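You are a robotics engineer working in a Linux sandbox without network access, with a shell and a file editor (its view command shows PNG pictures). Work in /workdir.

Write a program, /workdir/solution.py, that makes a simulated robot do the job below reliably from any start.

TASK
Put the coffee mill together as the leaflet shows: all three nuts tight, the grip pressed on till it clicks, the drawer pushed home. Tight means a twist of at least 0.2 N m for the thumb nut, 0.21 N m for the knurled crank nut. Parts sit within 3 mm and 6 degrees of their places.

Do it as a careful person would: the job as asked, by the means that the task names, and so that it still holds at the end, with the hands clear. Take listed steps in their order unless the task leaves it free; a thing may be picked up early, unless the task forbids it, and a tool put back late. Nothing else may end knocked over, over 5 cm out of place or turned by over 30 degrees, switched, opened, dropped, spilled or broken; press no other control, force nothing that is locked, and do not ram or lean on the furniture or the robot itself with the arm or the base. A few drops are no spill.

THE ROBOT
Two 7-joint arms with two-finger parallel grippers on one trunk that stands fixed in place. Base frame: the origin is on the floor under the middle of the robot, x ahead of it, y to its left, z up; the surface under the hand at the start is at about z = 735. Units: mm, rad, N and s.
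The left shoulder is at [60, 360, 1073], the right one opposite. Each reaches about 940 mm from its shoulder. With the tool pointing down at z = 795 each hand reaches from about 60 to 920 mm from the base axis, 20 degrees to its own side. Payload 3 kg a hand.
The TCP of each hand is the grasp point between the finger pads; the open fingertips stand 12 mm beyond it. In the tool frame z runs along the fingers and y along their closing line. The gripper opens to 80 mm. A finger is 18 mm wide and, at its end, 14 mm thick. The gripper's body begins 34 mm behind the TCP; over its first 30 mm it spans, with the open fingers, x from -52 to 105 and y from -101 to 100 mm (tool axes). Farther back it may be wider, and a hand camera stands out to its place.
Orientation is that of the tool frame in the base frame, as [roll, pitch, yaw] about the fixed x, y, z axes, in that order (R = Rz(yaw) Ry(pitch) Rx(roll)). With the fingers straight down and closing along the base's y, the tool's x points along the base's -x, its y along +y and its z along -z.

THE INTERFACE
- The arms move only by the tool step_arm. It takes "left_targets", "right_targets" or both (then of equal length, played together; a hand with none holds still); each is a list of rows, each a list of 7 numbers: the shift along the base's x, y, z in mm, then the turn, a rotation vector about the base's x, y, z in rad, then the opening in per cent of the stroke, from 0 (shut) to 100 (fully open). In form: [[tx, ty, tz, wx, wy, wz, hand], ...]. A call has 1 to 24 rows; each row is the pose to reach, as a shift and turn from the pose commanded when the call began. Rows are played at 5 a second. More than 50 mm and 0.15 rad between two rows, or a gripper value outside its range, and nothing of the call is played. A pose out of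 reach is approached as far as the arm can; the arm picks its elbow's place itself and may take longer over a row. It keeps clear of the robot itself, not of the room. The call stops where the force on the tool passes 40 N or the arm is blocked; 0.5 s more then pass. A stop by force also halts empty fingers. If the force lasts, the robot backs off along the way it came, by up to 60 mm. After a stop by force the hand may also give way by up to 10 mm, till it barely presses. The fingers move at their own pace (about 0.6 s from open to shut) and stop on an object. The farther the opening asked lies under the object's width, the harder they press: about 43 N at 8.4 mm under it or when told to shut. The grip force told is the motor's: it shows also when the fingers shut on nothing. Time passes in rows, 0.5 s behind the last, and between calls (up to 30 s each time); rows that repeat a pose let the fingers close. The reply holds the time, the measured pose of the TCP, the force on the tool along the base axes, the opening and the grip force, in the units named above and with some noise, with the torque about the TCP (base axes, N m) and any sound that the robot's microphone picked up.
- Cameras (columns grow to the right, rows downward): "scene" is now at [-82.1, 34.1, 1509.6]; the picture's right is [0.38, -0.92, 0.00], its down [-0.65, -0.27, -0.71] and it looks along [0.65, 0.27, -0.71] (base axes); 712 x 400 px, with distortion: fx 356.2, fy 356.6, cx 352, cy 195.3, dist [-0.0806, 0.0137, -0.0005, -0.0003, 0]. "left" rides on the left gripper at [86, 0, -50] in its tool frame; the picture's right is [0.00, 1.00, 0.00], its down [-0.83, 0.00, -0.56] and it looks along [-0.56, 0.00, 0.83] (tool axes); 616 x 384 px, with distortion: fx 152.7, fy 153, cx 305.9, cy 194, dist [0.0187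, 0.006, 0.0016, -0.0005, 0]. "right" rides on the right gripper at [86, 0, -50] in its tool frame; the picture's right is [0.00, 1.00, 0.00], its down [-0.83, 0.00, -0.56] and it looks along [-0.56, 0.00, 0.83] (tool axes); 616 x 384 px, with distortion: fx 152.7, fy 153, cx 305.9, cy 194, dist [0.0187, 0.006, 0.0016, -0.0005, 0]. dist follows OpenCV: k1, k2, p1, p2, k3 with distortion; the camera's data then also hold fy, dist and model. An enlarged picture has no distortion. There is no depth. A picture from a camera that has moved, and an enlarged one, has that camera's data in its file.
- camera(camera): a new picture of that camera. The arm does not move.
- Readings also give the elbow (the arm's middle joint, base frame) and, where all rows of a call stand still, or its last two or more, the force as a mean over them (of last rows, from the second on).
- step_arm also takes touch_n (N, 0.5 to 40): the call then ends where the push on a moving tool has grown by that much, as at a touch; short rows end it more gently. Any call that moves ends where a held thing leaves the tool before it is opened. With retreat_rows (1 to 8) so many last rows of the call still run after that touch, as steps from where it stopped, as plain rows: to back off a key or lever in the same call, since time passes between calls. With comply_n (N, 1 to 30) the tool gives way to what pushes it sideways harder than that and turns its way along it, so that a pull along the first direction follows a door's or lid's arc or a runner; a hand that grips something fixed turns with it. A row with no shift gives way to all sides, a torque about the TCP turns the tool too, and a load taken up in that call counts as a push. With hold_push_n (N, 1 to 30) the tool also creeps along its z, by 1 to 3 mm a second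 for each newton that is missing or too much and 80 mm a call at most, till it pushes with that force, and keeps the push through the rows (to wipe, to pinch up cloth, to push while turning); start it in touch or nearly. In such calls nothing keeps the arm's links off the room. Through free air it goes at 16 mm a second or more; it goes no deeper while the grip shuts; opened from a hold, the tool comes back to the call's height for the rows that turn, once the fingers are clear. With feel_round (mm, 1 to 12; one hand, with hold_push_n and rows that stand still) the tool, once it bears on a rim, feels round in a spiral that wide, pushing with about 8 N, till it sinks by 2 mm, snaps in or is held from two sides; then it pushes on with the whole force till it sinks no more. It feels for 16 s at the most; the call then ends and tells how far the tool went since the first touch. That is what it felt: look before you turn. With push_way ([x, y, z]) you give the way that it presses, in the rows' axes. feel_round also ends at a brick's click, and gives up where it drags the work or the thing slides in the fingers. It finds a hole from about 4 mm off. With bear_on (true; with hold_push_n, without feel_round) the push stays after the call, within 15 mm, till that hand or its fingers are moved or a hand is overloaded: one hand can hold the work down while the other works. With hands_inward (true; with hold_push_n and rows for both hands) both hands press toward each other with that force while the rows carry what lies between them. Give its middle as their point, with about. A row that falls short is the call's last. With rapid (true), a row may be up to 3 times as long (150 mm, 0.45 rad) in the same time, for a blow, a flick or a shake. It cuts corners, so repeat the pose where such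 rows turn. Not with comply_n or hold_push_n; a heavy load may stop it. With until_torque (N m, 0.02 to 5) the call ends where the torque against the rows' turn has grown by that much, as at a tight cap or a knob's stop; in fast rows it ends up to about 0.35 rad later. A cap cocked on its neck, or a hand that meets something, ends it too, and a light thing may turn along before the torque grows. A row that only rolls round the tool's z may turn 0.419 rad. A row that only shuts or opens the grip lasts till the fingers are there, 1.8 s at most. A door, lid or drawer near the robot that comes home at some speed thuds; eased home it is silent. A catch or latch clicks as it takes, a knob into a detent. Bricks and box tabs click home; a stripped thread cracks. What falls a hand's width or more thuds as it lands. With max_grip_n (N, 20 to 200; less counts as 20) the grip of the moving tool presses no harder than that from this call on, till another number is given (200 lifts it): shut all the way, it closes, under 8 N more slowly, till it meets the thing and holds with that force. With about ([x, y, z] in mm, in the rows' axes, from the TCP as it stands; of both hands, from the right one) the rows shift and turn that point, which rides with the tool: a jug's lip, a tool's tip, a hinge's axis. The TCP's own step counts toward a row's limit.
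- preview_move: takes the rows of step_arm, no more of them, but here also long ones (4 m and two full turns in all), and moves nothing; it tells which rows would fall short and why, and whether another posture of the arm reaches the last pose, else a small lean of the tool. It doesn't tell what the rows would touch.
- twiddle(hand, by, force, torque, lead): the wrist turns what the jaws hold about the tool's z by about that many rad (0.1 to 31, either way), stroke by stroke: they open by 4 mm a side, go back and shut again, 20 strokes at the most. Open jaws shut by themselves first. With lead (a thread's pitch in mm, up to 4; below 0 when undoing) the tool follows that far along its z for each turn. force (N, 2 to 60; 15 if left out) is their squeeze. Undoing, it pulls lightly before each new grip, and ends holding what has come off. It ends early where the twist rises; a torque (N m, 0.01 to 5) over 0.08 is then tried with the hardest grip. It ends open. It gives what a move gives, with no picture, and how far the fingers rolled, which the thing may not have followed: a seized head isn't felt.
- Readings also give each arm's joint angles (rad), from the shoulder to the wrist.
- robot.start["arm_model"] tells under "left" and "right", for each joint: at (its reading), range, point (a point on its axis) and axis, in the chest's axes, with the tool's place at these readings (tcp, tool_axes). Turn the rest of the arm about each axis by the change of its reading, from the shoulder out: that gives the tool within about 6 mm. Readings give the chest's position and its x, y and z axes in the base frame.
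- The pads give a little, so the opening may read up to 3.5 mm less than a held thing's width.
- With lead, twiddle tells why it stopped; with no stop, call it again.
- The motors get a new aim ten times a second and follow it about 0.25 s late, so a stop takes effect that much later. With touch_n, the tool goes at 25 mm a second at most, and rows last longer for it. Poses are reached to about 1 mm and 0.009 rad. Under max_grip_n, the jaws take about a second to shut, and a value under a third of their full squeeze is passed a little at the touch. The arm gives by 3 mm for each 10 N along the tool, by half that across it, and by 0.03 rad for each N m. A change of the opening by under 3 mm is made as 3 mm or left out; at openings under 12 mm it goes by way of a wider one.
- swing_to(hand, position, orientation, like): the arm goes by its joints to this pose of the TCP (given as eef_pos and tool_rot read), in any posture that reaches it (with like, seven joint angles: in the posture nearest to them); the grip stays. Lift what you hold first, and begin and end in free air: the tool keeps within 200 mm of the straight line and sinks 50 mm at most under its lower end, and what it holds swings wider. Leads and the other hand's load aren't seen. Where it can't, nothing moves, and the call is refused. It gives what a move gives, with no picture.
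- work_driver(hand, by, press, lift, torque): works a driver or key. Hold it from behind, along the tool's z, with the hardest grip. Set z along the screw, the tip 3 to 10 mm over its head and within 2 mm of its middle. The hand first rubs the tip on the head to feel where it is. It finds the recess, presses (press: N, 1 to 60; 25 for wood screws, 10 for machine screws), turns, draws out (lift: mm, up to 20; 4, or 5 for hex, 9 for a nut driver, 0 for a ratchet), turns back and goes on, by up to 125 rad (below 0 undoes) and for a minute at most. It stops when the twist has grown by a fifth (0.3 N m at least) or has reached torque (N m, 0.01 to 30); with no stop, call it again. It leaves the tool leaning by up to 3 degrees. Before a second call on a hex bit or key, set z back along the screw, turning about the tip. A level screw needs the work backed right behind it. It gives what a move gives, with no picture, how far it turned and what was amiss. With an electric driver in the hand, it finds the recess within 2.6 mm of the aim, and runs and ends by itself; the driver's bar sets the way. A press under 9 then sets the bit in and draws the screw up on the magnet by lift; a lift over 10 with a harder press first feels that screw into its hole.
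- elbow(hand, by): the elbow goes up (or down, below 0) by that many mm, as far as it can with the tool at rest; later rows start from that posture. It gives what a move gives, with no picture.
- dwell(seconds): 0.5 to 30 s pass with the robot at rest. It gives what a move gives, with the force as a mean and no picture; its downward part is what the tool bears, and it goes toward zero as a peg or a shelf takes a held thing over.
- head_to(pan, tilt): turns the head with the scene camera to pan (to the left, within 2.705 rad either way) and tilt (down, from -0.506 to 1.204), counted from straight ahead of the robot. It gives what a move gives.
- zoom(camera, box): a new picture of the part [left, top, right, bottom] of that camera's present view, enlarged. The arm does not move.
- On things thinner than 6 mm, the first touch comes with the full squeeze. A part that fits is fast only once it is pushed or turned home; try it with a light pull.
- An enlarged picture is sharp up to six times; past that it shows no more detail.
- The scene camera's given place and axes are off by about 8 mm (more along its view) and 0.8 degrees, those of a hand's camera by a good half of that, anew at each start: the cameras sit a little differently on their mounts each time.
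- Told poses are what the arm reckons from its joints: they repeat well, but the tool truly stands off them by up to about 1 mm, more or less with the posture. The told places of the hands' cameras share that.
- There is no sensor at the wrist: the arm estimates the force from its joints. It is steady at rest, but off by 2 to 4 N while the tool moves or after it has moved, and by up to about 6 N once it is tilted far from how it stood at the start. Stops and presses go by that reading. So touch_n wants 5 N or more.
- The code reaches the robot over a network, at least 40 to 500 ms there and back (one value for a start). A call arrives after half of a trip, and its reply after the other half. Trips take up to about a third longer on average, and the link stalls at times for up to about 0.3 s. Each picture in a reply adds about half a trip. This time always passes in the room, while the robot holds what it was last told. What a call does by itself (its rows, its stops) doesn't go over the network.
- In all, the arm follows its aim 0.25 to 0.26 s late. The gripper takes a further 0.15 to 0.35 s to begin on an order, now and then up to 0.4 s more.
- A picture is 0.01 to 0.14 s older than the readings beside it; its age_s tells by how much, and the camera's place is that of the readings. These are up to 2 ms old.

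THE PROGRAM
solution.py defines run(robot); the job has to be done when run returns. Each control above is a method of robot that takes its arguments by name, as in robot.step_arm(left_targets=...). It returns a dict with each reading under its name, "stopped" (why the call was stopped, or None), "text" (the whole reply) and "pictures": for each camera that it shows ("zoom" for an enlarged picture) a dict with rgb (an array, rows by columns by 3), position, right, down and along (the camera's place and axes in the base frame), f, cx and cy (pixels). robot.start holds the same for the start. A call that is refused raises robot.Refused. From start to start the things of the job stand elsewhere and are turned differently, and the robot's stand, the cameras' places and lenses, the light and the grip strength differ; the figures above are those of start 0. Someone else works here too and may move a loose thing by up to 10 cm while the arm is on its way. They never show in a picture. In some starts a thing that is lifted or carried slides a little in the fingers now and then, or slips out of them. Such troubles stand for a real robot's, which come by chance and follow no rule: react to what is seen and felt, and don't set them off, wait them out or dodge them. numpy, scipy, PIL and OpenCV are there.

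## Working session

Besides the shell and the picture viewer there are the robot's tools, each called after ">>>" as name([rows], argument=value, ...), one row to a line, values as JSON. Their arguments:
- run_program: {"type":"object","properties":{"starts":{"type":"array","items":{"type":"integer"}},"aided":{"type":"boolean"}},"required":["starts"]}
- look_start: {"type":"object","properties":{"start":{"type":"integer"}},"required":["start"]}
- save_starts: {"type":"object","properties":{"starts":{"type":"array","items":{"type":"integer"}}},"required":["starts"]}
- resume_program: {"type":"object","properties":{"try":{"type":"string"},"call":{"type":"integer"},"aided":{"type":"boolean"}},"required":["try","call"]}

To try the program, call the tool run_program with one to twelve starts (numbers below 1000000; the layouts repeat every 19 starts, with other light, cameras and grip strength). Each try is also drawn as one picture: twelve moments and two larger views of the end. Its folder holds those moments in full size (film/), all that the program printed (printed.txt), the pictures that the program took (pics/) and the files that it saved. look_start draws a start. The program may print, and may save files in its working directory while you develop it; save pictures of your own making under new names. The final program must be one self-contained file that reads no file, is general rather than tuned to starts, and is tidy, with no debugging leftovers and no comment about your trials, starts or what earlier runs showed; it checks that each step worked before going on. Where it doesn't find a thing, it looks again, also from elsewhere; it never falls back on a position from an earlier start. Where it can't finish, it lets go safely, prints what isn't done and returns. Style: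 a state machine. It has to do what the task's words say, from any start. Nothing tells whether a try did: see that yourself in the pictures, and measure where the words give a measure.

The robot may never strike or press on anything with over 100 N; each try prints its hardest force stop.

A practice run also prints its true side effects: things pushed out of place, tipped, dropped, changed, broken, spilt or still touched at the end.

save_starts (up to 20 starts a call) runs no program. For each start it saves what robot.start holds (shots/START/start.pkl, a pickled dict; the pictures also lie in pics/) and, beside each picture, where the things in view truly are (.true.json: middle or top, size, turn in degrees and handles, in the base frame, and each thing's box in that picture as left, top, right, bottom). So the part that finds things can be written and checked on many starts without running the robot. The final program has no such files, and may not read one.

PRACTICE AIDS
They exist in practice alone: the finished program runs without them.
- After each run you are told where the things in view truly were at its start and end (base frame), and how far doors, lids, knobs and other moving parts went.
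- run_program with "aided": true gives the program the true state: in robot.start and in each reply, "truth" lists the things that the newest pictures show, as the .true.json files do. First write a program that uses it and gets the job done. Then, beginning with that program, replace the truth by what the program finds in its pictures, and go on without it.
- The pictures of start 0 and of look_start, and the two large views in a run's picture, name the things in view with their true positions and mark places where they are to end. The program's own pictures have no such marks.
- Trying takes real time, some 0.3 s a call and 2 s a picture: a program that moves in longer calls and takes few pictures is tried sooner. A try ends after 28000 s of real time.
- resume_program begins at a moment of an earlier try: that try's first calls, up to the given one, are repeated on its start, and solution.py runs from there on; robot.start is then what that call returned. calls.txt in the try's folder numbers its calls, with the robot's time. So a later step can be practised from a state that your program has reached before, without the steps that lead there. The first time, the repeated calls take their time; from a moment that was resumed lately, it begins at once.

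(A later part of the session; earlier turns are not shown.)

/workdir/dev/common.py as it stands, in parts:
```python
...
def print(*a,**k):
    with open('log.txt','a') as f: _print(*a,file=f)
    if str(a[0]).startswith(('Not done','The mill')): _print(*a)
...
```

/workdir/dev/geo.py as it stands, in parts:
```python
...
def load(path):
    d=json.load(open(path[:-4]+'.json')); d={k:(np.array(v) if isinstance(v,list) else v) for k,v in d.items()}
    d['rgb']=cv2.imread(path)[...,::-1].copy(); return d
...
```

```bash
cd /workdir && cat src/h_states.py src/d_arm.py
```

```text
# ---------------------------------------------------------------- the state machine

class State(Enum):
    SURVEY = auto()     # look over the table and find every thing
    CHOOSE = auto()     # take the leaflet's next step and plan it
    FETCH = auto()      # look at the part closely and pick it up
    RELAY = auto()      # set it down so that it can be taken up better
    SHOVE = auto()      # tip it back onto its foot, or push it to where a hand can get at it
    FIT = auto()        # bring it onto its seat
    FASTEN = auto()     # tighten it, press it on or push it home
    CHECK = auto()      # see that it sits
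    SLIDE = auto()      # slide the mill to where both hands reach it
    ALIGN = auto()      # turn the crank to where the leaflet shows it
    RECOVER = auto()    # get clear after something went wrong
    SEARCH = auto()     # look for a thing that is missing
    FINISH = auto()     # let go and park the arms


class Job(Skills):
    MOST_SETBACKS, MOST_STATES = 24, 300

    def __init__(self, robot):
        super().__init__(robot)
        self.part, self.plan, self.setbacks = None, Plan(np.inf), 0
        self.unfinished = State.SURVEY      # the state to take up again after a setback

    def run(self):
        state = State.SURVEY
        for _ in range(self.MOST_STATES):
            try:
                state = getattr(self, "on_" + state.name.lower())()
            except (Trouble, ValueError) as trouble:
                print(f"{state.name.lower()}: {trouble}")
                if isinstance(trouble, Lost):
                    self.miss(trouble.thing)
                self.setbacks += 1
                state = State.RECOVER if self.setbacks < self.MOST_SETBACKS else State.FINISH
            if state is State.FINISH:
                break
        self.on_finish()

    def miss(self, thing):
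        if thing not in self.missing:
            self.missing.append(thing)

    def on_survey(self):
        self.survey(*((480, 0), (540, 60), (430, -60))[self.setbacks % 3])
        self.unfinished = None
        return State.CHOOSE

    def on_choose(self):
        if self.missing:
            return State.SEARCH
        if self.unfinished:
            return self.unfinished
        self.part = next((self.things[name] for name in STEPS if not self.things[name].done), None)
        if self.part is None:
            return State.FINISH
        self.plan = self.make_plan(self.part)
        return State.FETCH if self.plan.arm else State.SHOVE

    def on_shove(self):
        tree = cKDTree(self.part.cloud)
        loose = [thing for thing in self.standing() if thing.handling and not thing.on_mill and (thing.kind != "spindle" or tipped(thing.T))]
        near = sorted((thing for thing in loose if tree.query(thing.cloud)[0].min() < 45), key=lambda thing: thing is not self.part)
        means = [(self.part, self.topple_plan)] * bool(tipped(self.part.T) and self.part.kind != "spindle")
        means += [(thing, self.shove_plan) for thing in near] + [(self.things["case"], self.give_way_plan)]
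        for thing, planner in means:
            self.plan = planner(thing)
            if self.plan.arm:
                self.shove(self.plan.arm, thing, self.plan.goal)
                self.miss(thing)
                self.miss(self.part)
                return State.CHOOSE
        raise Lost(self.part, "is out of reach")

    def on_fetch(self):
        _, arm, grasp, _, direct = self.plan
        view, off = self.approach(arm, self.part, grasp)
        if off > 4:
            return State.CHOOSE
        self.pick(arm, self.part, grasp, view)
        return State.FIT if direct else State.RELAY

    def on_relay(self):
        self.unfinished = None
        self.set_down(self.plan.arm, self.plan.goal)
        if tilt_of(self.part.T) > 0.01:
            self.miss(self.part)
        return State.CHOOSE

    def on_fit(self):
        arm, kind, self.snapped = self.plan.arm, self.part.kind, False
        (self.slide_in if kind == "drawer" else self.lower)(arm, self.plan.goal)
        self.release(arm, 20 if kind == "drawer" else 9)
        self.unfinished = State.FASTEN if kind in ("thumb", "knurled", "grip", "drawer") else State.CHECK
        over_posts = TABLE + 185 - arm.T[2, 3] if kind in ("ring", "spindle") else 0
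        arm.move(raised(arm.T, max(45 if kind == "drawer" else 30, over_posts)), pace=12)
        return State.CHOOSE

    def on_fasten(self):
        (_, arm, grasp, seat, _), part = self.plan, self.part
        if part.kind == "drawer":
            self.push_home(arm, part, seat)
        elif part.kind == "grip":
            self.press_on(arm, part, seat, grasp)
        elif part.kind == "thumb":
            self.tighten(arm, part, seat @ flat(yaw=yaw_of(grasp.T @ DOWN)), self.twiddle)
        else:
            helper, spindle = self.other(arm), self.base(part)
            self.sight_crank(arm)
            self.block_crank(helper)
            seat = STEPS[part.name][1] @ flat(yaw=helper.bearing(spindle.T) + PI - yaw_of(spindle.T))
            self.tighten(arm, part, seat, self.ratchet)
        return State.CHECK

    def on_check(self):
        part, base = self.part, self.base(self.part)
        out, lean = (4, 0.2) if part.kind == "crank" else (2.6, 0.09)
        if self.inspect(self.plan.arm, part, self.plan.goal) > out or tilt_of(part.T) > lean:
            self.unfinished = State.FASTEN if self.unfinished is State.FASTEN else None
            raise Trouble(f"the {part.kind} does not sit")
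        turn = wrap(yaw_of(inv(base.T) @ part.T), PI / 2 if part.kind == "spindle" else 2 * PI)
        part.T = base.T @ STEPS[part.name][1] @ flat(yaw=turn)
        part.on_mill = part.done = True
        self.unfinished = dict(thumb2=State.SLIDE, knurled=State.ALIGN, drawer=State.ALIGN).get(part.name)
        return State.CHOOSE

    def on_slide(self):
        shift = self.mill_shift(self.other(self.plan.arm))
        if shift.any():
            self.drag_mill(self.plan.arm, shift)
        else:
            self.unfinished = None
        return State.CHOOSE

    def on_align(self):
        self.free_crank(self.other(self.plan.arm))
        self.plan = Plan(0, min(self.arms, key=lambda arm: np.linalg.norm(arm.shoulder - self.things["case"].middle)))
        self.align_crank(self.plan.arm)
        self.unfinished = None
        return State.CHOOSE

    def on_recover(self):
        for arm in self.arms:
            if arm.load and not arm.holds():
                arm.load.T = arm.T @ arm.load.held
                self.miss(arm.load)
                arm.load.held = arm.load = self.unfinished = None
        arm = self.plan.arm
        if arm:
            self.get_clear(arm)
        if arm and arm.load:
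            self.unfinished = State.FIT if self.plan.direct else State.RELAY
            plan = self.way_down(arm)
            if plan.arm and arm.load.kind != "spindle":
                self.plan, self.unfinished = plan, State.RELAY
                return State.RELAY
        return State.CHOOSE

    def on_search(self):
        thing = self.missing[0]
        seated = thing is self.part and self.unfinished in (State.FASTEN, State.CHECK)
        if not (seated and self.look_again(self.plan.arm, thing, self.plan.goal)):
            if seated:
                self.unfinished = None
            if not self.seek(thing):
                print(f"search: the {thing.kind} is not to be found")
                return State.FINISH
        self.missing.remove(thing)
        return State.CHOOSE

    def on_finish(self):
        for arm in sorted(self.arms, key=lambda arm: arm is not self.plan.arm) if self.things else ():
            with suppress(Trouble):
                self.get_clear(arm)
                if arm.load and arm.holds() and self.way_down(arm).arm:
                    self.set_down(arm, self.way_down(arm).goal)
            with suppress(Trouble):
                self.park(arm)
        undone = [name for name in STEPS if name not in self.things or not self.things[name].done]
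        undone += ["laying the crank along the bridge"] * (self.unfinished is State.ALIGN)
        print("Not done: " + ", ".join(undone) if undone else "The mill is put together.")


def run(robot):
    Job(robot).run()


# ---------------------------------------------------------------- the arms

UPPER_ARM, FOREARM, WRIST_BACK, WRIST_ASIDE = 326.6, 392.8, 207.0, 88.0
TWIST_MIDDLE, TWIST_RANGE = -0.785, 2.86
REST_JOINTS = [-0.9, -0.6, 0.0, 2.5, 0.0, 1.3, -0.9]


def square_to(v, axis):
    return v - (v @ axis) * axis


class Arm:
    def __init__(self, job, side):
        self.job, self.side = job, side
        self.sign = 1 if side == "left" else -1
        start = job.robot.start
        self.lens = View(start["pictures"][side])
        self.shoulder = start["chest position"] + np.array(start["arm_model"][side]["point"][0]) @ start["chest axes"]
        self.mount = inv(self.T) @ self.lens.T
        self.rest = flat(270, self.sign * 650, 1150) @ DOWN
        self.opening = self.width
        self.load, self.calibrated = None, False
        self.missed = []        # poses that it set out for and did not reach
        self.cramped = False    # whether a move has fallen short since it was last parked

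    def read(self, name):
        return self.job.reading[f"{self.side}_{name}"]

    @property
    def T(self):
        return pose(self.read("eef_pos"), Rotation.from_euler("xyz", self.read("tool_rot")).as_matrix())

    @property
    def width(self):
        return self.read("grip_width")

    @property
    def force(self):
        return np.array(self.read("wrist_force"))

    def holds(self):
        return abs(self.width - self.load.width) < 2.5

    def posture(self, T):
        """Elbow, wrist, spare reach, forearm roll and wrist twist (from mid-range) with the elbow up."""
        z, knuckle = T[:3, 2], apply(T, (0, 0, -WRIST_BACK))
        level = unit((knuckle - self.shoulder) * (1, 1, 0))
        hinge = np.cross((0, 0, 1), level)
        out = ahead = unit(np.cross(z, hinge))
        for _ in range(5):
            wrist = knuckle - WRIST_ASIDE * out
            far = np.linalg.norm(wrist - self.shoulder)
            hinge = unit(np.cross((0, 0, 1), wrist - self.shoulder))
            rise = np.arccos(np.clip((UPPER_ARM ** 2 + far ** 2 - FOREARM ** 2) / (2 * UPPER_ARM * far), -1, 1))
            elbow = self.shoulder + rot(-rise * hinge) @ (wrist - self.shoulder) * UPPER_ARM / far
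            found = unit(square_to(rot(0.212 * hinge) @ (wrist - elbow), z))
            out = unit(out + found * np.sign(found @ ahead))
        roll = np.arccos(np.clip(np.cross(out, z) @ hinge, -1, 1))
        twist = wrap(self.sign * np.arctan2(-out @ T[:3, 1], -out @ T[:3, 0]) - TWIST_MIDDLE)
        return elbow, wrist, UPPER_ARM + FOREARM - far, roll, twist

    def bearing(self, T):
        return np.arctan2(T[1, 3] - self.shoulder[1], T[0, 3] - self.shoulder[0])

    def over(self, T, height):
        """A pose lifted to at least that height, and drawn in on the way if the arm would be too stretched."""
        rise = max(0, height - T[2, 3])
        inward = np.clip(18 - self.posture(raised(T, rise))[2], 0, rise / 3)
        return flat(*-inward * rot((0, 0, self.bearing(T)))[:2, 0], rise) @ T

    def between(self, A, B, pace=45.0, swing=0.14):
        """Poses from A to B that turn the way the wrist can go."""
        yaws = [yaw_of(T @ DOWN) for T in (A, B)]
        leans = [rotvec((flat(yaw=-yaw) @ T @ DOWN)[:3, :3]) for yaw, T in zip(yaws, (A, B))]
        turn = wrap(yaws[1] - yaws[0])
        if abs(turn) > 0.2:
            wanted = self.sign * (self.posture(B)[4] - self.posture(A)[4]) + wrap(self.bearing(B) - self.bearing(A))
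            turn += 2 * PI * round((wanted - turn) / (2 * PI))
        angle = abs(turn) + np.linalg.norm(leans[1] - leans[0])
        n = max(1, int(np.ceil(max(np.linalg.norm(B[:3, 3] - A[:3, 3]) / pace, angle / swing))))
        return [flat(*(A[:3, 3] + s * (B[:3, 3] - A[:3, 3])), yaws[0] + s * turn)
                @ pose(turn=rot(leans[0] + s * (leans[1] - leans[0]))) @ DOWN for s in np.arange(1, n + 1) / n]

    def rows(self, poses, origin):
        return [[float(v) for v in (*(T[:3, 3] - origin[:3, 3]), *rotvec(T[:3, :3] @ origin[:3, :3].T),
                                    np.clip(self.opening / 0.8, 0, 100))] for T in poses]

    def play(self, poses, **options):
        """Runs through the poses; returns why it stopped early, or None."""
        origin = self.T
        for k in range(0, len(poses), 20):
            part = poses[k:k + 20]
            stop = self.job.call("step_arm", **{f"{self.side}_targets": self.rows(part, origin)}, **options)["stopped"]
            if stop:
                return stop
            origin = part[-1]
        return None

    def go(self, *goals, pace=45.0, swing=0.14, rest=0, **options):
        poses = [self.T]
        for goal in goals:
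            poses += self.between(poses[-1], goal, pace, swing)
        return self.play(poses[1:] + poses[-1:] * rest, **options)

    def off(self, goal):
        """How far the tool is from a pose, with a degree counted as two mm."""
        error = inv(goal) @ self.T
        return max(np.linalg.norm(error[:3, 3]), 115 * np.linalg.norm(rotvec(error[:3, :3])))

    def move(self, *goals, within=3.0, **options):
        """A move through free air that has to arrive."""
        stop = self.go(*goals, **options)
        for _ in range(3):
            if stop or not within < self.off(goals[-1]) < 25:
                break
            stop = self.go(goals[-1], **options)
        if stop or self.off(goals[-1]) > within:
            if not self.load or self.holds():
                self.missed.append(goals[-1])
                self.cramped = not stop
            raise Trouble(f"the {self.side} arm did not arrive ({stop or 'it fell short'})")

    def jaws(self, opening, **options):
        self.opening = opening
        self.play([self.T], **options)

    def unwind(self):
        """Rolls the open hand about its own axis to the middle part of the wrist's range."""
        twist = self.read("joint angles")[6] - TWIST_MIDDLE
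        excess = twist - np.clip(twist, -1.5, 1.5)
        self.play([flat(*self.T[:3, 3], -self.sign * excess * s) @ pose(turn=self.T[:3, :3]) for s in np.linspace(0.1, 1, 10)])

    def raise_elbow(self):
        """Brings an elbow that has sunk sideways back to the top."""
        for _ in range(2):
            if 0.3 < abs(self.read("joint angles")[2]) < 1.2:
                self.job.call("elbow", hand=self.side, by=300)

    def swing(self, goal, like):
        """Takes the arm by its joints through free air to a pose, in the posture nearest to these joint angles."""
        stop = self.job.call("swing_to", hand=self.side, position=goal[:3, 3].tolist(), like=like,
                             orientation=Rotation.from_matrix(goal[:3, :3]).as_euler("xyz").tolist())["stopped"]
        note(f"swung {self.read('joint angles')}", self.T)
        if stop:
            raise Trouble(f"the {self.side} arm did not arrive ({stop})")

    def stretch_to(self, goal):
        """Swings to a pose with elbow and wrist in one upright plane, in which the wrist can pass through straight."""
        like = [float(-self.sign * self.bearing(goal)), 0.6, 0.0, 1.5, 0.0, 0.2, 0.0]
        try:
            self.swing(goal, like)
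        except Trouble:
            self.swing(self.rest, REST_JOINTS)
            self.swing(goal, like)

    def zoom(self, middle, size):
        """An enlarged picture round a pixel; `size` is its share of the whole view."""
        half = self.lens.size / 2 * np.clip(size, 1 / 6, 0.99)
        middle = np.clip(middle, half + 0.01, self.lens.size - half - 0.01)
        shot = self.job.call("zoom", camera=self.side, box=[float(v) for v in (*(middle - half), *(middle + half))])
        return View(shot["pictures"]["zoom"], self.T @ self.mount, [(Solid(*hand_shape(self.width).pieces[:9]), self.T)])

    def picture(self, point, radius):
        """An enlarged picture of what lies within a radius of a point."""
        q = apply(inv(self.T @ self.mount), point)
        ray = q[:2] / q[2]
        k1, k2 = self.lens.dist[:2]
        middle = ray * (1 + k1 * (ray @ ray) + k2 * (ray @ ray) ** 2) * self.lens.f + self.lens.centre
        return self.zoom(middle, self.lens.f[1] * radius * np.hypot(1, ray[1]) / q[2] / (self.lens.size[1] / 2))

    def overlook(self):
        """Four enlarged pictures that together cover the table under the hand."""
        return [self.zoom(self.lens.centre + (right, down), 0.29) for down in (-87, 0) for right in (-82, 82)]

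    def calibrate(self):
        """Finds where the camera truly sits, from the look of the open finger pads."""
        pads = pad_edges(self.width - 0.15)

        def outline(view, T):
            return pads[view.inside(view.project(apply(T, pads[:, :3])))]

        for radius, span in ((30, 18), (19, 6)):
            views = [self.picture(apply(self.T, (0, side * (self.width / 2 + 5), 0)), radius) for side in (-1, 1)]
            for view in views:
                view.T = self.mount
            steps = np.linspace(-span, span, 25)
            shifts = np.stack(np.meshgrid(steps, steps, steps), -1).reshape(-1, 3)
            scores = sum(agreement(view, outline(view, np.eye(4))[::3], shifts, 6) for view in views)
            T, share = snap(outline, pose(shifts[scores.argmax()]), views, [3] * 3 + [0.008] * 3, (10, 7, 5, 3, 2.5, 2.5))
            if share > 0.6:
                self.mount = inv(T) @ self.mount
        return share > 0.6
```

```bash
cd /workdir && cat dev/e_ratchet.py dev/t_rec.py dev/trace.py dev/common.py mk.sh mkfinal.py; cat src/f_parts.py
```

```text
REC=[]
def ratchet(j,arm):
    helper=j.other(arm); middle,wide=arm.T,arm.opening
    def rec(tag,s,k):
        REC.append(dict(tag=tag,s=s,k=k,n=D.n,t=j.reading['t'],M=arm.read('wrist_torque'),F=arm.force,w=arm.width,gf=arm.read('grip_force'),T=arm.T,q=arm.read('joint angles'),
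                        hF=helper.force,hM=helper.read('wrist_torque'),hT=helper.T))
    def truth(s):
        j.call('zoom',camera=arm.side,box=[200.,100.,420.,330.])
        y={k:[t[1] for t in true(k)] for k in('case','spindle','crank','knurled')}
        REC.append(dict(tag='truth',s=s,y=y,z=true('knurled'))); pickle.dump(REC,open('rec.pkl','wb'))
        return (y['knurled'] or [0])[0]-(y['crank'] or [0])[0]
    last,still=truth(-3),0
    for s in range(-2,56):
        arm.go(middle@flat(z=min(max(s,0)*0.18,4.5),yaw=-STROKE)); rec('back',s,0)
        arm.jaws(0 if s>=0 else wide-4); rec('grip',s,0)
        for k in range(6):
            stop=arm.go(arm.T@flat(z=0.04,yaw=0.2),swing=0.12); rec('step',s,k)
        arm.jaws(wide); rec('open',s,0)
        if s>=24 or s%6==0:
            now=truth(s); turned=(last-now+180)%360-180; last=now
            print('stroke',s,'turned',turned,[r['M'][2] for r in REC if r['tag']=='step' and r['s']==s])
            still+=s>25 and turned<30
            if still>=6: break
    arm.go(middle@flat(z=4.5)); pickle.dump(REC,open('rec.pkl','wb'))
    return True
Job.ratchet=ratchet
def on_align(j):
    j.free_crank(j.other(j.plan.arm)); return State.FINISH
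Job.on_align=on_align
D.pics=False
import pickle,sys,numpy as np,cv2
from scipy.spatial.transform import Rotation
runs=sys.argv[1:]
W,H=1500,270
im=np.full((H*len(runs),W,3),255,np.uint8)
for i,d in enumerate(runs):
    R=pickle.load(open(d+'/rec.pkl','rb'))
    cut=[k for k,r in enumerate(R) if r['tag']=='truth' and r['s']==-3]
    R=R[:cut[1]] if len(cut)>1 else R
    S=[r for r in R if r['tag']=='step']
    M=np.array([r['M'][2] for r in S]); w=np.array([r['w'] for r in S])
    rad=S[0]['hT'][:2,3]-S[0]['T'][:2,3]; L=np.linalg.norm(rad); tan=np.array([rad[1],-rad[0]])/L
    hf=np.array([np.array(r['hF'][:2])@tan for r in S])*0.085; hf-=np.median(hf[:60])
    hp=np.array([(r['hT'][:2,3]-S[0]['hT'][:2,3])@tan for r in S])
    dr=np.array([np.linalg.norm(r['T'][:2,3]-S[0]['T'][:2,3]) for r in S])
    Fz=np.array([r['F'][2] for r in S]); Fxy=np.array([np.linalg.norm(r['F'][:2]) for r in S])
    print(d,'grip',S[20]['gf'],'dry',M[:12].mean().round(3),M[:12].std().round(3),'run',M[12:180].mean().round(3),M[12:180].std().round(3),M[12:180].max(),'helper sd',hf[12:180].std().round(3),'max',hf[12:180].max().round(2),'Fz',Fz[12:180].mean().round(1),Fz[12:180].std().round(1),'Fxy',Fxy[12:180].mean().round(1),'drift',dr[12:180].max().round(1))
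    for tag in('back','grip','open'):
        v=np.array([r['M'][2] for r in R if r['tag']==tag and 0<=r['s']<28]); print('    ',tag,v.mean().round(3),v.std().round(3))
    y0=H*i+H-80
    for v in(0,.2,.4,.6): cv2.line(im,(0,int(y0-v*280)),(W,int(y0-v*280)),(210,210,210))
    for ser,col in((M,(0,0,255)),(hf,(255,0,0)),(np.clip((w-29)/5,-.25,.6),(0,160,0)),(np.clip(dr/10,0,.6),(0,0,0))):
        cv2.polylines(im,[np.c_[np.arange(len(S))*5,y0-ser*280].astype(np.int32)],False,col,1,cv2.LINE_AA)
    last=None
    for r in R:
        if r['tag']=='truth' and r['s']>=24:
            now=r['y']['knurled'][0]-r['y']['crank'][0]
            if last is not None: cv2.putText(im,str(int((last-now+180)%360-180)),((r['s']+2)*30+4,H*i+H-5),0,0.4,(0,0,0))
            last=now
    cv2.putText(im,d[-7:]+' red Mz, blue helper torque, green width, black drift',(5,H*i+15),0,0.5,(0,0,0))
cv2.imwrite('/tmp/rec.png',im)
def trace(name):
    f=getattr(Job,name)
    def g(s):
        if name!='on_choose': print('>>>',name,s.part and s.part.name,'t',s.reading['t'],'w',s.plan.arm and s.plan.arm.width,'call',D.n)
        r=f(s)
        if name=='on_survey':
            for t in s.things.values(): print('   FOUND',t.name,desc(t.T),t in s.missing)
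        if name=='on_choose' and r is State.FETCH: p=s.plan; print('>>> PLAN',s.part.name,f'{p.cost:.1f}',p.arm.side,p.direct,desc(p.grasp.T@DOWN))
        if name=='on_check' and D.truth: print('   TRUE',true(s.part.kind),'case',true('case'),'crank',true('crank'))
        if name=='on_finish' and 'case' in s.things: scene(s,apply(s.things['case'].T,(0,0,90)),170,'end')
        return r
    setattr(Job,name,g)
for n in dir(Job):
    if n.startswith('on_'): trace(n)
SURV=dict(views=[],back=[])
_ov=Arm.overlook; _zm=Arm.zoom
def pack(a,v): return (v.rgb,v.f,v.centre,v.T,a.T,a.width)
def zoom(a,m,size):
    v=_zm(a,m,size)
    if not a.job.things:
        if size==0.29: SURV['views'].append(pack(a,v))
        if size==0.55:
            SURV['back'].append(pack(a,v))
            if len(SURV['back'])==3: pickle.dump((camera_pose(a.job.robot.start['pictures']['scene']),SURV['views'],SURV['back'],None),open('survey.pkl','wb'))
    elif size==0.29: pickle.dump(pack(a,v),open(f'v{D.n:03d}.pkl','wb'))
    return v
Arm.zoom=zoom
_sp=Job.spot_part
def spot_part(j,arms,part,views,around,tried):
    pickle.dump((part.name,around,j.top,{t.name:t.T for t in j.standing()}),open(f'spot{D.n:03d}.pkl','wb'))
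    if D.truth: print('   SPOT',D.n,part.name,around,'TRUE',true(part.kind))
    r=_sp(j,arms,part,views,around,tried); print('   SPOTTED',r,desc(part.T),part.middle); return r
Job.spot_part=spot_part

_cf=confirm
def confirm(kind,guesses,first,second):
    s,T=_cf(kind,guesses,first,second); print(f'   CONFIRM [{D.n}] {kind} {s:.2f} lean {np.degrees(tilt_of(T)):.0f}',middle_of(SHAPES[kind],T).round())
    overlay(second,[(SHAPES[kind],T)],'confirm_'+kind); return s,T

_sh=Job.shove
def shove(j,arm,thing,stroke):
    print('>>> STROKE',thing.name,arm.side,len(stroke),f'{j.plan.cost:.1f}',desc(stroke[0]@DOWN),'to',stroke[-1][:3,3],'thing',desc(thing.T))
    _sh(j,arm,thing,stroke)
Job.shove=shove


import pickle, os, time
np.set_printoptions(precision=2,suppress=True,linewidth=200)
_print=print
def print(*a,**k):
    with open('log.txt','a') as f: _print(*a,file=f)
    if str(a[0]).startswith(('Not done','The mill')): _print(*a)
def desc(T):
    return f'{T[:3,3].round(2)} yaw {np.degrees(yaw_of(T)):.2f} tilt {np.degrees(rotvec((flat(yaw=-yaw_of(T))@T)[:3,:3])[:2]).round(2)}'
NAMES=dict(case='coffee mill case',ring='ring burr',spindle='burr spindle',hopper='brass mill hopper',bridge='bearing bridge',crank='mill crank',drawer='wooden mill drawer',thumb='thumb nut',knurled='knurled crank nut',grip='crank grip',block='spindle block')
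class D: n=0; job=None; truth=None; pics=True; fits=[]
def overlay(view,items,name,s=1.0):
    im=cv2.resize(view.rgb[...,::-1],None,fx=s,fy=s,interpolation=cv2.INTER_CUBIC)
    for shape,T in items:
        E=view.outline(shape,T,7/view.scale(T[:3,3]))
        for u in view.project(apply(T,E[:,:3])): cv2.circle(im,(int((u[0]+.5)*s*8-4),int((u[1]+.5)*s*8-4)),6,(255,0,255),-1,cv2.LINE_AA,3)
    cv2.imwrite(f'o{D.n:03d}_{name}.jpg',im,[1,92])
_refine=refine
def refine(shape,T,views,spread,*a,**k):
    T2,q=_refine(shape,T,views,spread,*a,**k)
    if not D.job.things: return T2,q
    kind=next((k for k,s in SHAPES.items() if s is shape),'x')
    print(f'   [{D.n}] fit {kind} {desc(T2)} share {q:.2f} | moved {desc(inv(T)@T2)}')
    if D.pics: overlay(views[-1],[(shape,T2)],kind)
    v=views[-1]; pickle.dump((kind,v.rgb,v.f,v.centre,v.T,T2,D.job.reading),open(f'f{D.n:03d}_{kind}.pkl','wb'))
    return T2,q
_call=Skills.call
def call(s,name,**k):
    D.n+=1; D.job=s
    r=_call(s,name,**k)
    if r.get('truth'): D.truth=r['truth']
    if name not in('zoom','camera'):
        extra=[l for l in r['text'].split('\n') if not l.startswith(('t:','left_','right_','chest','head ','left joints','right joints','stops so far'))]
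        if extra or r['stopped']: print("   !",D.n,name,str(extra or r["stopped"]).replace("the force on the tool changed by as much as was asked; the commanded pose now lies on the row's line, as far along as the tool got","TOUCH")[:260])
    return r
Skills.call=call
def show(a,tag=''):
    print(f'[{D.n}]',tag,'t',a.job.reading['t'],desc(a.T@DOWN),'F',a.force,'M',a.read('wrist_torque'),'w',a.width,a.read('grip_force'))
def true(kind): return [(t['centre'],t['yaw'],t['tilt']) for t in D.truth if t['name']==NAMES[kind]]
def from_truth(things):
    out={}
    for kind,name in NAMES.items():
        for i,t in enumerate([t for t in things if t['name']==name]):
            T=flat(*t['centre'][:2],t['foot_top_z'][0]-.5+8*(kind=='spindle'),np.radians(t['yaw']))@flat(-39.7*(kind=='crank'),-31.3*(kind=='drawer'))
            nm=kind+(str(i+1) if kind=='thumb' else ''); out[nm]=Thing(nm,T)
    out['block']=Thing('block',raised(out['spindle'].T,-14))
    return out
def all_truth(n):
    import json
    best={}
    for c in('scene','left','right'):
        ts=json.load(open(f'/workdir/shots/{n%19}/pics/000_{c}.true.json'))['things']
        for t in ts: best[(t['name'],tuple(t['centre']))]=t
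    return list(best.values())
def scene(j,P,rad,name):
    v=View(j.robot.start['pictures']['scene']); P=np.array(P,float); uv=v.project(P); h=max(30,rad*v.scale(P))
    uv=np.clip(uv,[h*1.78+1,h+1],[711-h*1.78,399-h])
    r=j.call('zoom',camera='scene',box=[float(x) for x in(uv[0]-h*1.78,uv[1]-h,uv[0]+h*1.78,uv[1]+h)])
    cv2.imwrite(f'o{D.n:03d}_{name}.jpg',r['pictures']['zoom']['rgb'][...,::-1])
def say(r): print('   TEXT',[l for l in r['text'].split('\n') if not l.startswith(('t:','left_','right_','chest','head ','left joints','right joints','stops so far'))],{k:v for k,v in r.items() if not k.startswith(('left_','right_','chest','head','text','truth','pictures'))})

def note(tag,T): print(f'   [{D.n}] {tag}',desc(T))
def setup(robot,n):
    j=Job(robot); D.job=j; j.things=from_truth(all_truth(n)); j.scene_lens=View(robot.start['pictures']['scene'])
    found,top=pickle.load(open(f'/workdir/dev/got{n%19}.pkl','rb')); j.top=top
    z0=j.things['drawer'].T[2,3]
    for t in j.things.values(): t.T[2,3]+=734.5-z0
    j.things['leaflet']=Thing('leaflet',found['leaflet'])
    return j
def which(robot):
    c=[t for t in robot.start['truth'] if t['name']==NAMES['case']][0]['centre']
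    return min(range(19),key=lambda n:np.linalg.norm(from_truth(all_truth(n))['case'].T[:2,3]-c[:2]))
def resumed(robot,n,done=(),cal=True):
    st=pickle.load(open(f'/workdir/shots/{n}/start.pkl','rb')); robot.start.update(st)
    j=setup(robot,n); j.call('dwell',seconds=.5); seen=[]
    for c in('scene','left','right'): j.call('camera',camera=c); seen+=[t for t in D.truth if t not in seen]
    D.truth=seen
    for name in ('case',)+tuple(STEPS):
        th=j.things[name]; t=true(th.kind)
        if name in done:
            th.T=j.base(th).T@STEPS[name][1]; th.done=th.on_mill=True
            if name in('spindle','crank'): th.T=flat(*th.T[:3,3],np.radians(t[0][1]))
        elif t and th.kind!='thumb': th.T=flat(*t[0][0][:2],TABLE+14*(name=='spindle'),np.radians(t[0][1]))@flat(-39.7*(name=='crank'),-31.3*(name=='drawer'))
    for a in j.arms:
        a.opening=a.width
        if cal and a.width>20: print('cal',a.calibrate())
    return j
#!/bin/bash
cd /workdir; cat src/*.py dev/common.py "$@" > solution.py; python3 -m py_compile solution.py
import glob,re
s=''.join(open(f).read() for f in sorted(glob.glob('/workdir/src/*.py')))
s=''.join(l for l in s.splitlines(True) if not l.strip().startswith('note('))
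open('/workdir/solution.py','w').write(s); compile(s,'s','exec'); print(len(s.splitlines()),'lines')


# ---------------------------------------------------------------- how each part is handled

def hold(x=0.0, y=0.0, z=0.0, yaw=0.0, pitch=0.0, roll=0.0):
    """A pose of the hand in a part's frame; the camera looks along `yaw`, and `pitch` lifts it."""
    return flat(x, y, z, yaw) @ pose(turn=rot((roll, 0, 0)) @ rot((0, pitch, 0))) @ DOWN


class Grasp(NamedTuple):
    T: np.ndarray
    width: float


class Handling(NamedTuple):
    grasps: list    # those with which the part can be fitted
    carries: list   # further ones, only to move it on the table
    turns: tuple    # the yaws at which it fits its seat
    rise: float     # this far over its seat it is clear of the mill
    drop: float     # this far over its seat it is guided, and may be let go
    deep: float     # the hand takes it down to this far over its seat


ROUND = np.arange(24) * PI / 12
ALONG, ACROSS = (0, PI), (-PI / 2, PI / 2)
PITCHES = (0, -0.45, 0.45, 0.8)


def grasps(width, places, yaws, pitches=(0,)):
    return [Grasp(hold(*place, yaw, pitch), width) for place, yaw, pitch in product(places, yaws, pitches)]


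HANDLING = dict(
    ring=Handling(grasps(42, [(0, 0, 21)], ROUND[abs(np.cos(ROUND)) > 0.7]),
                  grasps(42, [(0, 0, 27)], ROUND, PITCHES), ALONG, 19, 9, 6.5),
    spindle=Handling(grasps(11.5, [(0, 0, 90)], ROUND), [], ROUND[::6], 44, 3.5, -1),
    hopper=Handling([Grasp(flat(yaw=yaw) @ hold(0, side * 42.6, 44.5, 0, 0.5, -side * 0.35), 4.5)
                     for yaw in ROUND for side in (-1, 1)], [], ROUND, 105, 4, 1),
    bridge=Handling(grasps(21.4, [(0, 0, 15)], ALONG),
                    grasps(21.4, [(x, 0, 15) for x in (-37, 0, 37)], ALONG, PITCHES), ALONG, 60, 14, 7.5),
    thumb=Handling(grasps(26.3, [(0, 0, 16)], ROUND), grasps(26.3, [(0, 0, 16)], ROUND, PITCHES[1:]), ROUND, 15, 7.5, 4.5),
    crank=Handling(grasps(22, [(0, 0, 14.5)], [0]),
                   grasps(22, [(0, 0, 15)], ALONG, PITCHES) + grasps(13, [(x, 0, 15) for x in (30, 60)], ALONG, PITCHES)
                   + grasps(7, [(CRANK_ARM, 0, 26)], ROUND[::2], PITCHES), (0,), 29, 4.5, 0.5),
    knurled=Handling(grasps(29.2, [(0, 0, 16)], ROUND), grasps(29.2, [(0, 0, 16)], ROUND, PITCHES[1:]), ROUND, 18, 10.5, 7),
    grip=Handling(grasps(31.4, [(0, 0, 26)], ROUND, PITCHES[:3]), grasps(31.4, [(0, 0, 24)], ROUND, PITCHES[3:]), ROUND, 23, 14, 10),
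    drawer=Handling(grasps(56.6, [(0, 12, 30)], [PI / 2], (-0.2, -0.35)) + grasps(56.6, [(0, 12, 30)], [-PI / 2], (0.55, 0.65, 0.8)),
                    grasps(56.6, [(0, 12, 30), (0, 35, 30)], ACROSS, PITCHES)
                    + grasps(3, [(-26.8, 30, 33), (26.8, 30, 33)], ACROSS, PITCHES[:3])
                    + grasps(3.4, [(0, 89.7, 33)], ALONG, PITCHES[:3]), (0,), 0, 0, 0))

# Where along its axis a round part that has tipped over is gripped, and its width there.
WAISTS = dict(ring=((29,), 42), spindle=((38, 62, 84), 11.5), hopper=((4,), 58), thumb=((16,), 26.3),
              knurled=((16,), 29.2), grip=((24,), 31))

# The leaflet's steps in their order: each part's name, what it sits on, and where.
STEPS = dict(ring=("case", flat(z=66.5)),
             spindle=("case", flat(z=62)),
             hopper=("case", flat(z=DECK)),
             bridge=("case", flat(z=SHOULDER)),
             thumb1=("case", flat(-POST_X, 0, SHOULDER + 10)),
             thumb2=("case", flat(POST_X, 0, SHOULDER + 10)),
             crank=("spindle", flat(z=94.5)),
             knurled=("spindle", flat(z=106.4)),
             grip=("crank", flat(CRANK_ARM, 0, 9)),
             drawer=("case", flat(0, -WALL, FLOOR)))
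# How far the heading of a part is varied where it catches on its way down.
SWAY = dict(ring=0.006, bridge=0.008, crank=0.04)
DRAWER_CLEAR, DRAWER_HELD = 108.0, 58.0
KNOB = (0, -28.6, 20.6)
PLINTH = Box(*SHAPES["case"].ends.T)


class Thing:
    def __init__(self, name, T):
        self.name, self.kind, self.T = name, kind_of(name), T
        self.shape, self.handling = SHAPES[self.kind], HANDLING.get(self.kind)
        self.held = self.width = self.share = None
        self.on_mill = self.done = name == "case"
        self.sighted = False

    @property
    def middle(self):
        return middle_of(self.shape, self.T)

    @property
    def cloud(self):
        return apply(self.T, self.shape.skin)

    def set_on_table(self, tilted):
        """The thing's pose with its middle over the origin, at the table's height."""
        turn = pose(turn=self.T[:3, :3] if tilted else None)
        return grounded(self.shape, turn @ pose(-self.shape.ends.mean(0)), TABLE)

    def turning_grasps(self):
        """Grasps of a tipped part about whose level closing line the hand can turn it up."""
        (heights, width), axis = WAISTS.get(self.kind, ((), 0)), self.T[:3, 2]
        yaws = ROUND[::2] if axis[2] < -0.7 else np.arctan2(axis[1], axis[0]) + np.array(ALONG)
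        if self.kind == "hopper" and axis[2] > -0.7:
            return []
        if self.kind == "crank" and abs(axis[2]) < 0.3:
            pin = apply(self.T, (CRANK_ARM, 0, 20))
            return [Grasp(inv(self.T) @ hold(*pin[:2], TABLE + 14, yaw), 8) for yaw in yaws]
        points = np.maximum(self.T[:3, 3] + np.outer(heights, axis), (-np.inf, -np.inf, TABLE + 17))
        return [Grasp(inv(self.T) @ hold(*point, yaw, pitch), width) for point, yaw, pitch in product(points, yaws, PITCHES)]
```

```bash
cd /workdir && python3 dev/t_rec.py runs/053_start33 runs/053_start34 runs/053_start36 runs/053_start46 && cat > /tmp/dump.py <<'E'
import pickle,sys,numpy as np
np.set_printoptions(precision=2,suppress=True,linewidth=220)
for d in sys.argv[1:]:
    R=pickle.load(open(d+'/rec.pkl','rb'))
    cut=[k for k,r in enumerate(R) if r['tag']=='truth' and r['s']==-3]
    R=R[:cut[1]] if len(cut)>1 else R
    S=[r for r in R if r['tag']=='step']
    rad=S[0]['hT'][:2,3]-S[0]['T'][:2,3]; L=np.linalg.norm(rad); tan=np.array([rad[1],-rad[0]])/L
    print(d)
    last=None
    for s in range(26,46):
        rs=[r for r in R if r['s']==s and r['tag']!='truth']
        if not rs: break
        tr=[r for r in R if r['s']==s and r['tag']=='truth'][0]
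        now=tr['y']['knurled'][0]-tr['y']['crank'][0]
        turned=None if last is None else int((last-now+180)%360-180); last=now
        print(s,'n',rs[0]['n'],'turn',turned,'H',np.array([np.array(r['hF'][:2])@tan*.085 for r in rs]),'w',np.array([r['w'] for r in rs[1:-1]]).round(1))
E
python3 /tmp/dump.py runs/053_start33 runs/053_start34 runs/053_start36 runs/053_start46
```

```text
runs/053_start33 grip 40.2 dry -0.082 0.101 run -0.021 0.104 0.35 helper sd 0.054 max 0.1 Fz 0.2 0.6 Fxy 2.0 drift 1.2
     back -0.058 0.086
     grip -0.051 0.1
     open -0.034 0.105
runs/053_start34 grip 24.8 dry 0.026 0.072 run 0.031 0.105 0.25 helper sd 0.035 max 0.04 Fz 1.2 1.0 Fxy 1.7 drift 1.9
     back -0.018 0.098
     grip -0.001 0.102
     open 0.008 0.091
runs/053_start36 grip 26.7 dry -0.122 0.08 run -0.062 0.075 0.13 helper sd 0.045 max 0.05 Fz -0.2 1.1 Fxy 3.5 drift 2.4
     back -0.056 0.08
     grip -0.065 0.088
     open -0.087 0.086
runs/053_start46 grip 29.2 dry -0.117 0.097 run -0.142 0.09 0.11 helper sd 0.049 max 0.15 Fz 0.9 0.9 Fxy 2.5 drift 1.3
     back -0.17 0.134
     grip -0.175 0.129
     open -0.164 0.094
runs/053_start33
26 n 703 turn None H [-0.06 -0.07 -0.06 -0.05 -0.05 -0.04 -0.02 -0.04 -0.06] w [28. 28. 28. 28. 28. 28. 28.]
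27 n 713 turn 69 H [ 0.01  0.01  0.03  0.02  0.05  0.03  0.03  0.02 -0.  ] w [28.2 28.2 28.2 28.2 28.2 28.2 28.2]
28 n 723 turn 69 H [-0.01 -0.01  0.01  0.02  0.01 -0.01 -0.01 -0.01 -0.02] w [28.5 28.5 28.5 28.5 28.5 28.5 28.2]
29 n 733 turn 70 H [-0.06 -0.05 -0.03 -0.04 -0.09 -0.09 -0.08 -0.09 -0.11] w [28.8 28.8 28.8 28.8 28.8 28.8 28.8]
30 n 743 turn 69 H [-0.05 -0.05 -0.03 -0.03 -0.01 -0.01 -0.02 -0.01 -0.04] w [29. 29. 29. 29. 29. 29. 29.]
31 n 753 turn 69 H [-0.04 -0.05 -0.02 -0.03  0.    0.01 -0.04 -0.05 -0.08] w [29. 29. 29. 29. 29. 29. 29.]
32 n 763 turn 69 H [-0.08 -0.08 -0.05 -0.07 -0.07 -0.08 -0.09 -0.09 -0.13] w [29. 29. 29. 29. 29. 29. 29.]
33 n 773 turn 49 H [-0.16 -0.16 -0.11  0.05  0.08  0.19  0.25  0.33 -0.03] w [29.  29.  29.  28.5 28.  28.  28. ]
34 n 783 turn 67 H [-0.02 -0.02  0.16  0.16  0.2   0.24  0.25  0.33 -0.  ] w [28.8 28.8 28.8 28.8 28.8 28.8 28.8]
35 n 793 turn 43 H [ 0.    0.    0.23  0.25  0.25  0.22  0.21  0.2  -0.01] w [29.  29.  29.  29.  28.8 28.  28. ]
36 n 803 turn 65 H [-0.   -0.    0.27  0.26  0.36  0.32  0.37  0.32  0.03] w [28.5 28.5 28.5 28.5 28.5 28.8 28.8]
37 n 813 turn 3 H [ 0.04  0.08  0.16  0.2   0.63  0.31  0.45 -0.13 -0.16] w [29.  29.  28.  28.2 28.2 27.5  0. ]
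38 n 823 turn 0 H [-0.17 -0.21 -0.21 -0.21 -0.2  -0.21 -0.21 -0.21 -0.26] w [29. 29. 29. 29. 29. 29. 29.]
39 n 833 turn 0 H [-0.18 -0.12 -0.12 -0.12 -0.12 -0.15 -0.14  0.38 -0.09] w [28. 28. 28. 28. 28. 28. 28.]
40 n 843 turn 0 H [-0.1  -0.1  -0.1  -0.    0.63  0.54  0.21  0.42 -0.08] w [28.5 28.5 28.  28.  29.  28.5 28. ]
41 n 853 turn 1 H [-0.08 -0.11  0.26  0.09  0.3   0.33  0.23 -0.04 -0.07] w [29.  29.  28.  28.  28.8 27.5  0. ]
42 n 863 turn 0 H [-0.14 -0.09 -0.09 -0.09 -0.09 -0.09 -0.11 -0.1  -0.08] w [0. 0. 0. 0. 0. 0. 0.]
runs/053_start34
26 n 587 turn None H [-0.11 -0.13 -0.12 -0.13 -0.13 -0.12 -0.12 -0.12 -0.13] w [29.3 29.3 29.3 29.3 29.3 29.3 29.3]
27 n 597 turn 29 H [-0.13 -0.12 -0.14 -0.12 -0.13 -0.13 -0.13 -0.13 -0.13] w [28.9 28.9 28.9 28.9 28.9 28.9 28.9]
28 n 607 turn 0 H [-0.11 -0.12 -0.12 -0.12 -0.09 -0.1  -0.09 -0.1  -0.1 ] w [28.5 28.5 28.5 28.5 28.5 28.5 28.5]
29 n 617 turn 39 H [-0.08 -0.1  -0.11 -0.09 -0.09 -0.07 -0.08 -0.03 -0.07] w [28.1 28.1 28.1 28.1 28.1 28.1 28.1]
30 n 627 turn 68 H [-0.08 -0.08 -0.06 -0.06 -0.07 -0.06 -0.05 -0.05 -0.07] w [28.1 28.1 28.1 28.1 28.1 28.1 28.1]
31 n 637 turn 69 H [-0.08 -0.08 -0.08 -0.06 -0.06 -0.05 -0.05 -0.05 -0.07] w [28.5 28.5 28.5 28.5 28.5 28.5 28.5]
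32 n 647 turn 69 H [-0.07 -0.08 -0.07 -0.05 -0.05 -0.04 -0.04 -0.03 -0.07] w [28.9 28.9 28.9 28.9 28.9 28.9 28.9]
33 n 657 turn 68 H [-0.09 -0.08 -0.06 -0.06 -0.05 -0.06 -0.04 -0.03 -0.05] w [29.3 29.3 29.3 29.3 29.3 29.3 29.3]
34 n 667 turn 68 H [-0.11 -0.1  -0.08 -0.04 -0.04 -0.06 -0.04 -0.01 -0.04] w [29.3 29.3 29.3 29.3 29.3 29.3 29.3]
35 n 677 turn 66 H [-0.05 -0.04 -0.02  0.03 -0.02  0.01 -0.    0.02 -0.03] w [29.3 29.3 29.3 29.3 29.3 29.3 28.9]
36 n 687 turn 60 H [0.05 0.05 0.09 0.11 0.17 0.18 0.21 0.2  0.03] w [28.9 28.5 28.5 28.5 28.1 28.1 28.1]
37 n 697 turn 67 H [0.05 0.03 0.2  0.22 0.26 0.29 0.32 0.35 0.07] w [28.5 28.5 28.5 28.5 28.5 28.5 28.5]
38 n 707 turn 32 H [-0.   -0.01  0.23  0.03  0.35  0.37  0.41  0.41  0.02] w [28.9 29.3 28.5 28.1 28.1 28.1 28.9]
39 n 717 turn 16 H [-0.02 -0.02  0.12  0.13  0.4   0.36  0.28 -0.06 -0.07] w [29.3 29.3 28.1 28.1 28.5 29.3 28.9]
40 n 727 turn 6 H [-0.08 -0.07  0.33  0.28  0.09  0.09  0.26  0.14 -0.04] w [28.1 28.1 28.9 29.3 28.1 28.9 29.3]
41 n 737 turn 1 H [-0.04 -0.04  0.14  0.34  0.2   0.13  0.32  0.18 -0.15] w [28.9 28.1 28.9 29.3 28.1 28.9 29.3]
42 n 747 turn 54 H [-0.17 -0.15  0.01  0.15  0.23  0.27  0.27  0.29 -0.08] w [28.9 28.1 28.1 28.1 28.1 28.1 28.1]
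43 n 757 turn 3 H [-0.08 -0.08  0.15  0.08  0.28  0.22  0.08  0.27 -0.13] w [28.9 29.3 28.9 28.1 29.3 28.9 28.1]
runs/053_start36
26 n 534 turn None H [-0.03 -0.03 -0.02 -0.02 -0.02 -0.04 -0.02  0.   -0.02] w [28.2 28.2 28.2 28.2 28.2 28.2 28.2]
27 n 544 turn 46 H [ 0.01  0.01  0.01  0.01  0.01  0.01  0.02  0.03 -0.  ] w [28.5 28.5 28.5 28.5 28.5 28.5 28.5]
28 n 554 turn 69 H [-0.03 -0.05 -0.02 -0.04 -0.06 -0.03 -0.04 -0.03 -0.08] w [28.5 28.5 28.5 28.5 28.5 28.5 28.5]
29 n 564 turn 70 H [-0.12 -0.11 -0.1  -0.1  -0.1  -0.11 -0.09 -0.08 -0.13] w [28.8 28.8 28.8 28.8 28.8 28.8 28.8]
30 n 574 turn 69 H [-0.09 -0.09 -0.07 -0.08 -0.08 -0.08 -0.05 -0.03 -0.07] w [29.1 29.1 29.1 29.1 29.1 29.1 29.1]
31 n 584 turn 70 H [-0.1  -0.11 -0.08 -0.09 -0.09 -0.08 -0.06 -0.04 -0.06] w [29.1 29.1 29.1 29.1 29.1 29.1 29.1]
32 n 594 turn 70 H [-0.08 -0.07 -0.05 -0.05 -0.05 -0.03 -0.04 -0.08 -0.1 ] w [29.1 29.1 29.1 29.1 29.1 29.1 29.1]
33 n 604 turn 69 H [-0.01 -0.01  0.01  0.01  0.01  0.02  0.04  0.01 -0.01] w [29.1 29.1 29.1 29.1 29.1 29.1 29.1]
34 n 614 turn 69 H [0.01 0.01 0.04 0.07 0.1  0.13 0.18 0.2  0.04] w [29.1 29.1 29.1 29.1 29.1 29.1 29.1]
35 n 624 turn 59 H [ 0.06  0.08  0.09  0.15  0.19  0.21  0.26  0.3  -0.06] w [28.8 28.5 28.2 28.2 28.2 28.2 28.2]
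36 n 634 turn 48 H [-0.03 -0.04  0.33  0.38  0.39  0.39  0.35  0.22  0.04] w [28.5 28.5 28.5 28.5 28.5 29.1 29.1]
37 n 644 turn 56 H [-0.01 -0.02  0.18  0.25  0.29  0.28  0.34  0.4  -0.02] w [28.8 28.2 28.2 28.2 28.2 28.2 28.2]
38 n 654 turn 7 H [-0.05 -0.07  0.31  0.08  0.29  0.34  0.18 -0.07 -0.06] w [28.8 29.1 28.5 28.2 28.8 27.2  0. ]
39 n 664 turn 0 H [-0.06 -0.02  0.01  0.    0.08  0.03 -0.08 -0.08 -0.08] w [0. 0. 0. 0. 0. 0. 0.]
40 n 674 turn 1 H [-0.07 -0.05 -0.05 -0.01 -0.01 -0.02 -0.02 -0.04 -0.05] w [0. 0. 0. 0. 0. 0. 0.]
41 n 684 turn -1 H [-0.12 -0.02 -0.03  0.09  0.16  0.14 -0.12 -0.08 -0.14] w [0. 0. 0. 0. 0. 0. 0.]
42 n 694 turn 0 H [-0.14 -0.08 -0.08 -0.07 -0.06 -0.06 -0.07 -0.07 -0.07] w [0. 0. 0. 0. 0. 0. 0.]
43 n 704 turn 0 H [-0.03 -0.09 -0.1  -0.09 -0.08 -0.09 -0.1  -0.09 -0.09] w [0. 0. 0. 0. 0. 0. 0.]
runs/053_start46
26 n 658 turn None H [0.15 0.14 0.16 0.17 0.17 0.15 0.2  0.18 0.17] w [28.4 28.4 28.4 28.4 28.4 28.4 28.4]
27 n 668 turn 69 H [0.08 0.09 0.1  0.11 0.1  0.11 0.11 0.11 0.08] w [29. 29. 29. 29. 29. 29. 29.]
28 n 678 turn 70 H [0.09 0.1  0.11 0.12 0.12 0.1  0.11 0.1  0.09] w [29. 29. 29. 29. 29. 29. 29.]
29 n 688 turn 69 H [0.08 0.08 0.12 0.1  0.1  0.11 0.11 0.12 0.09] w [29. 29. 29. 29. 29. 29. 29.]
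30 n 698 turn 68 H [0.1  0.08 0.1  0.11 0.09 0.13 0.11 0.09 0.08] w [29. 29. 29. 29. 29. 29. 29.]
31 n 708 turn 67 H [0.15 0.14 0.16 0.16 0.15 0.15 0.16 0.17 0.15] w [29. 29. 29. 29. 29. 29. 29.]
32 n 718 turn 69 H [0.14 0.16 0.17 0.19 0.18 0.18 0.19 0.31 0.12] w [28.7 28.7 28.7 28.7 28.7 28.7 28.7]
33 n 728 turn 43 H [0.07 0.08 0.24 0.33 0.44 0.58 0.64 0.45 0.07] w [28.4 28.1 28.1 28.1 28.1 28.4 29. ]
34 n 738 turn 61 H [0.08 0.08 0.18 0.16 0.22 0.22 0.23 0.22 0.11] w [29.  29.  29.  29.  29.  29.  28.4]
35 n 748 turn 64 H [0.1  0.11 0.38 0.42 0.42 0.43 0.44 0.39 0.12] w [28.1 28.1 28.1 28.1 28.1 28.1 28.1]
36 n 758 turn 42 H [0.11 0.1  0.4  0.38 0.39 0.53 0.53 0.2  0.13] w [28.4 28.4 28.4 28.4 28.4 29.  28.4]
37 n 768 turn 0 H [0.12 0.12 0.76 0.52 0.3  0.63 0.45 0.26 0.03] w [28.1 28.4 29.  28.4 28.4 29.  28.4]
38 n 778 turn 1 H [0.04 0.04 0.57 0.47 0.31 0.72 0.54 0.39 0.16] w [28.1 28.4 29.  28.4 28.1 29.  28.4]
39 n 788 turn 1 H [0.17 0.18 0.73 0.52 0.4  0.67 0.45 0.27 0.12] w [28.1 28.1 29.  28.7 28.1 29.  28.7]
40 n 798 turn 1 H [0.13 0.12 0.73 0.5  0.29 0.67 0.59 0.36 0.12] w [28.1 28.1 29.  28.7 28.1 29.  28.7]
41 n 808 turn 0 H [0.1  0.11 0.61 0.53 0.29 0.66 0.58 0.34 0.09] w [28.1 28.1 29.  28.7 28.1 29.  28.7]
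42 n 818 turn 1 H [0.06 0.08 0.55 0.44 0.27 0.63 0.63 0.35 0.14] w [28.4 28.1 29.  28.7 28.1 29.  29. ]
```

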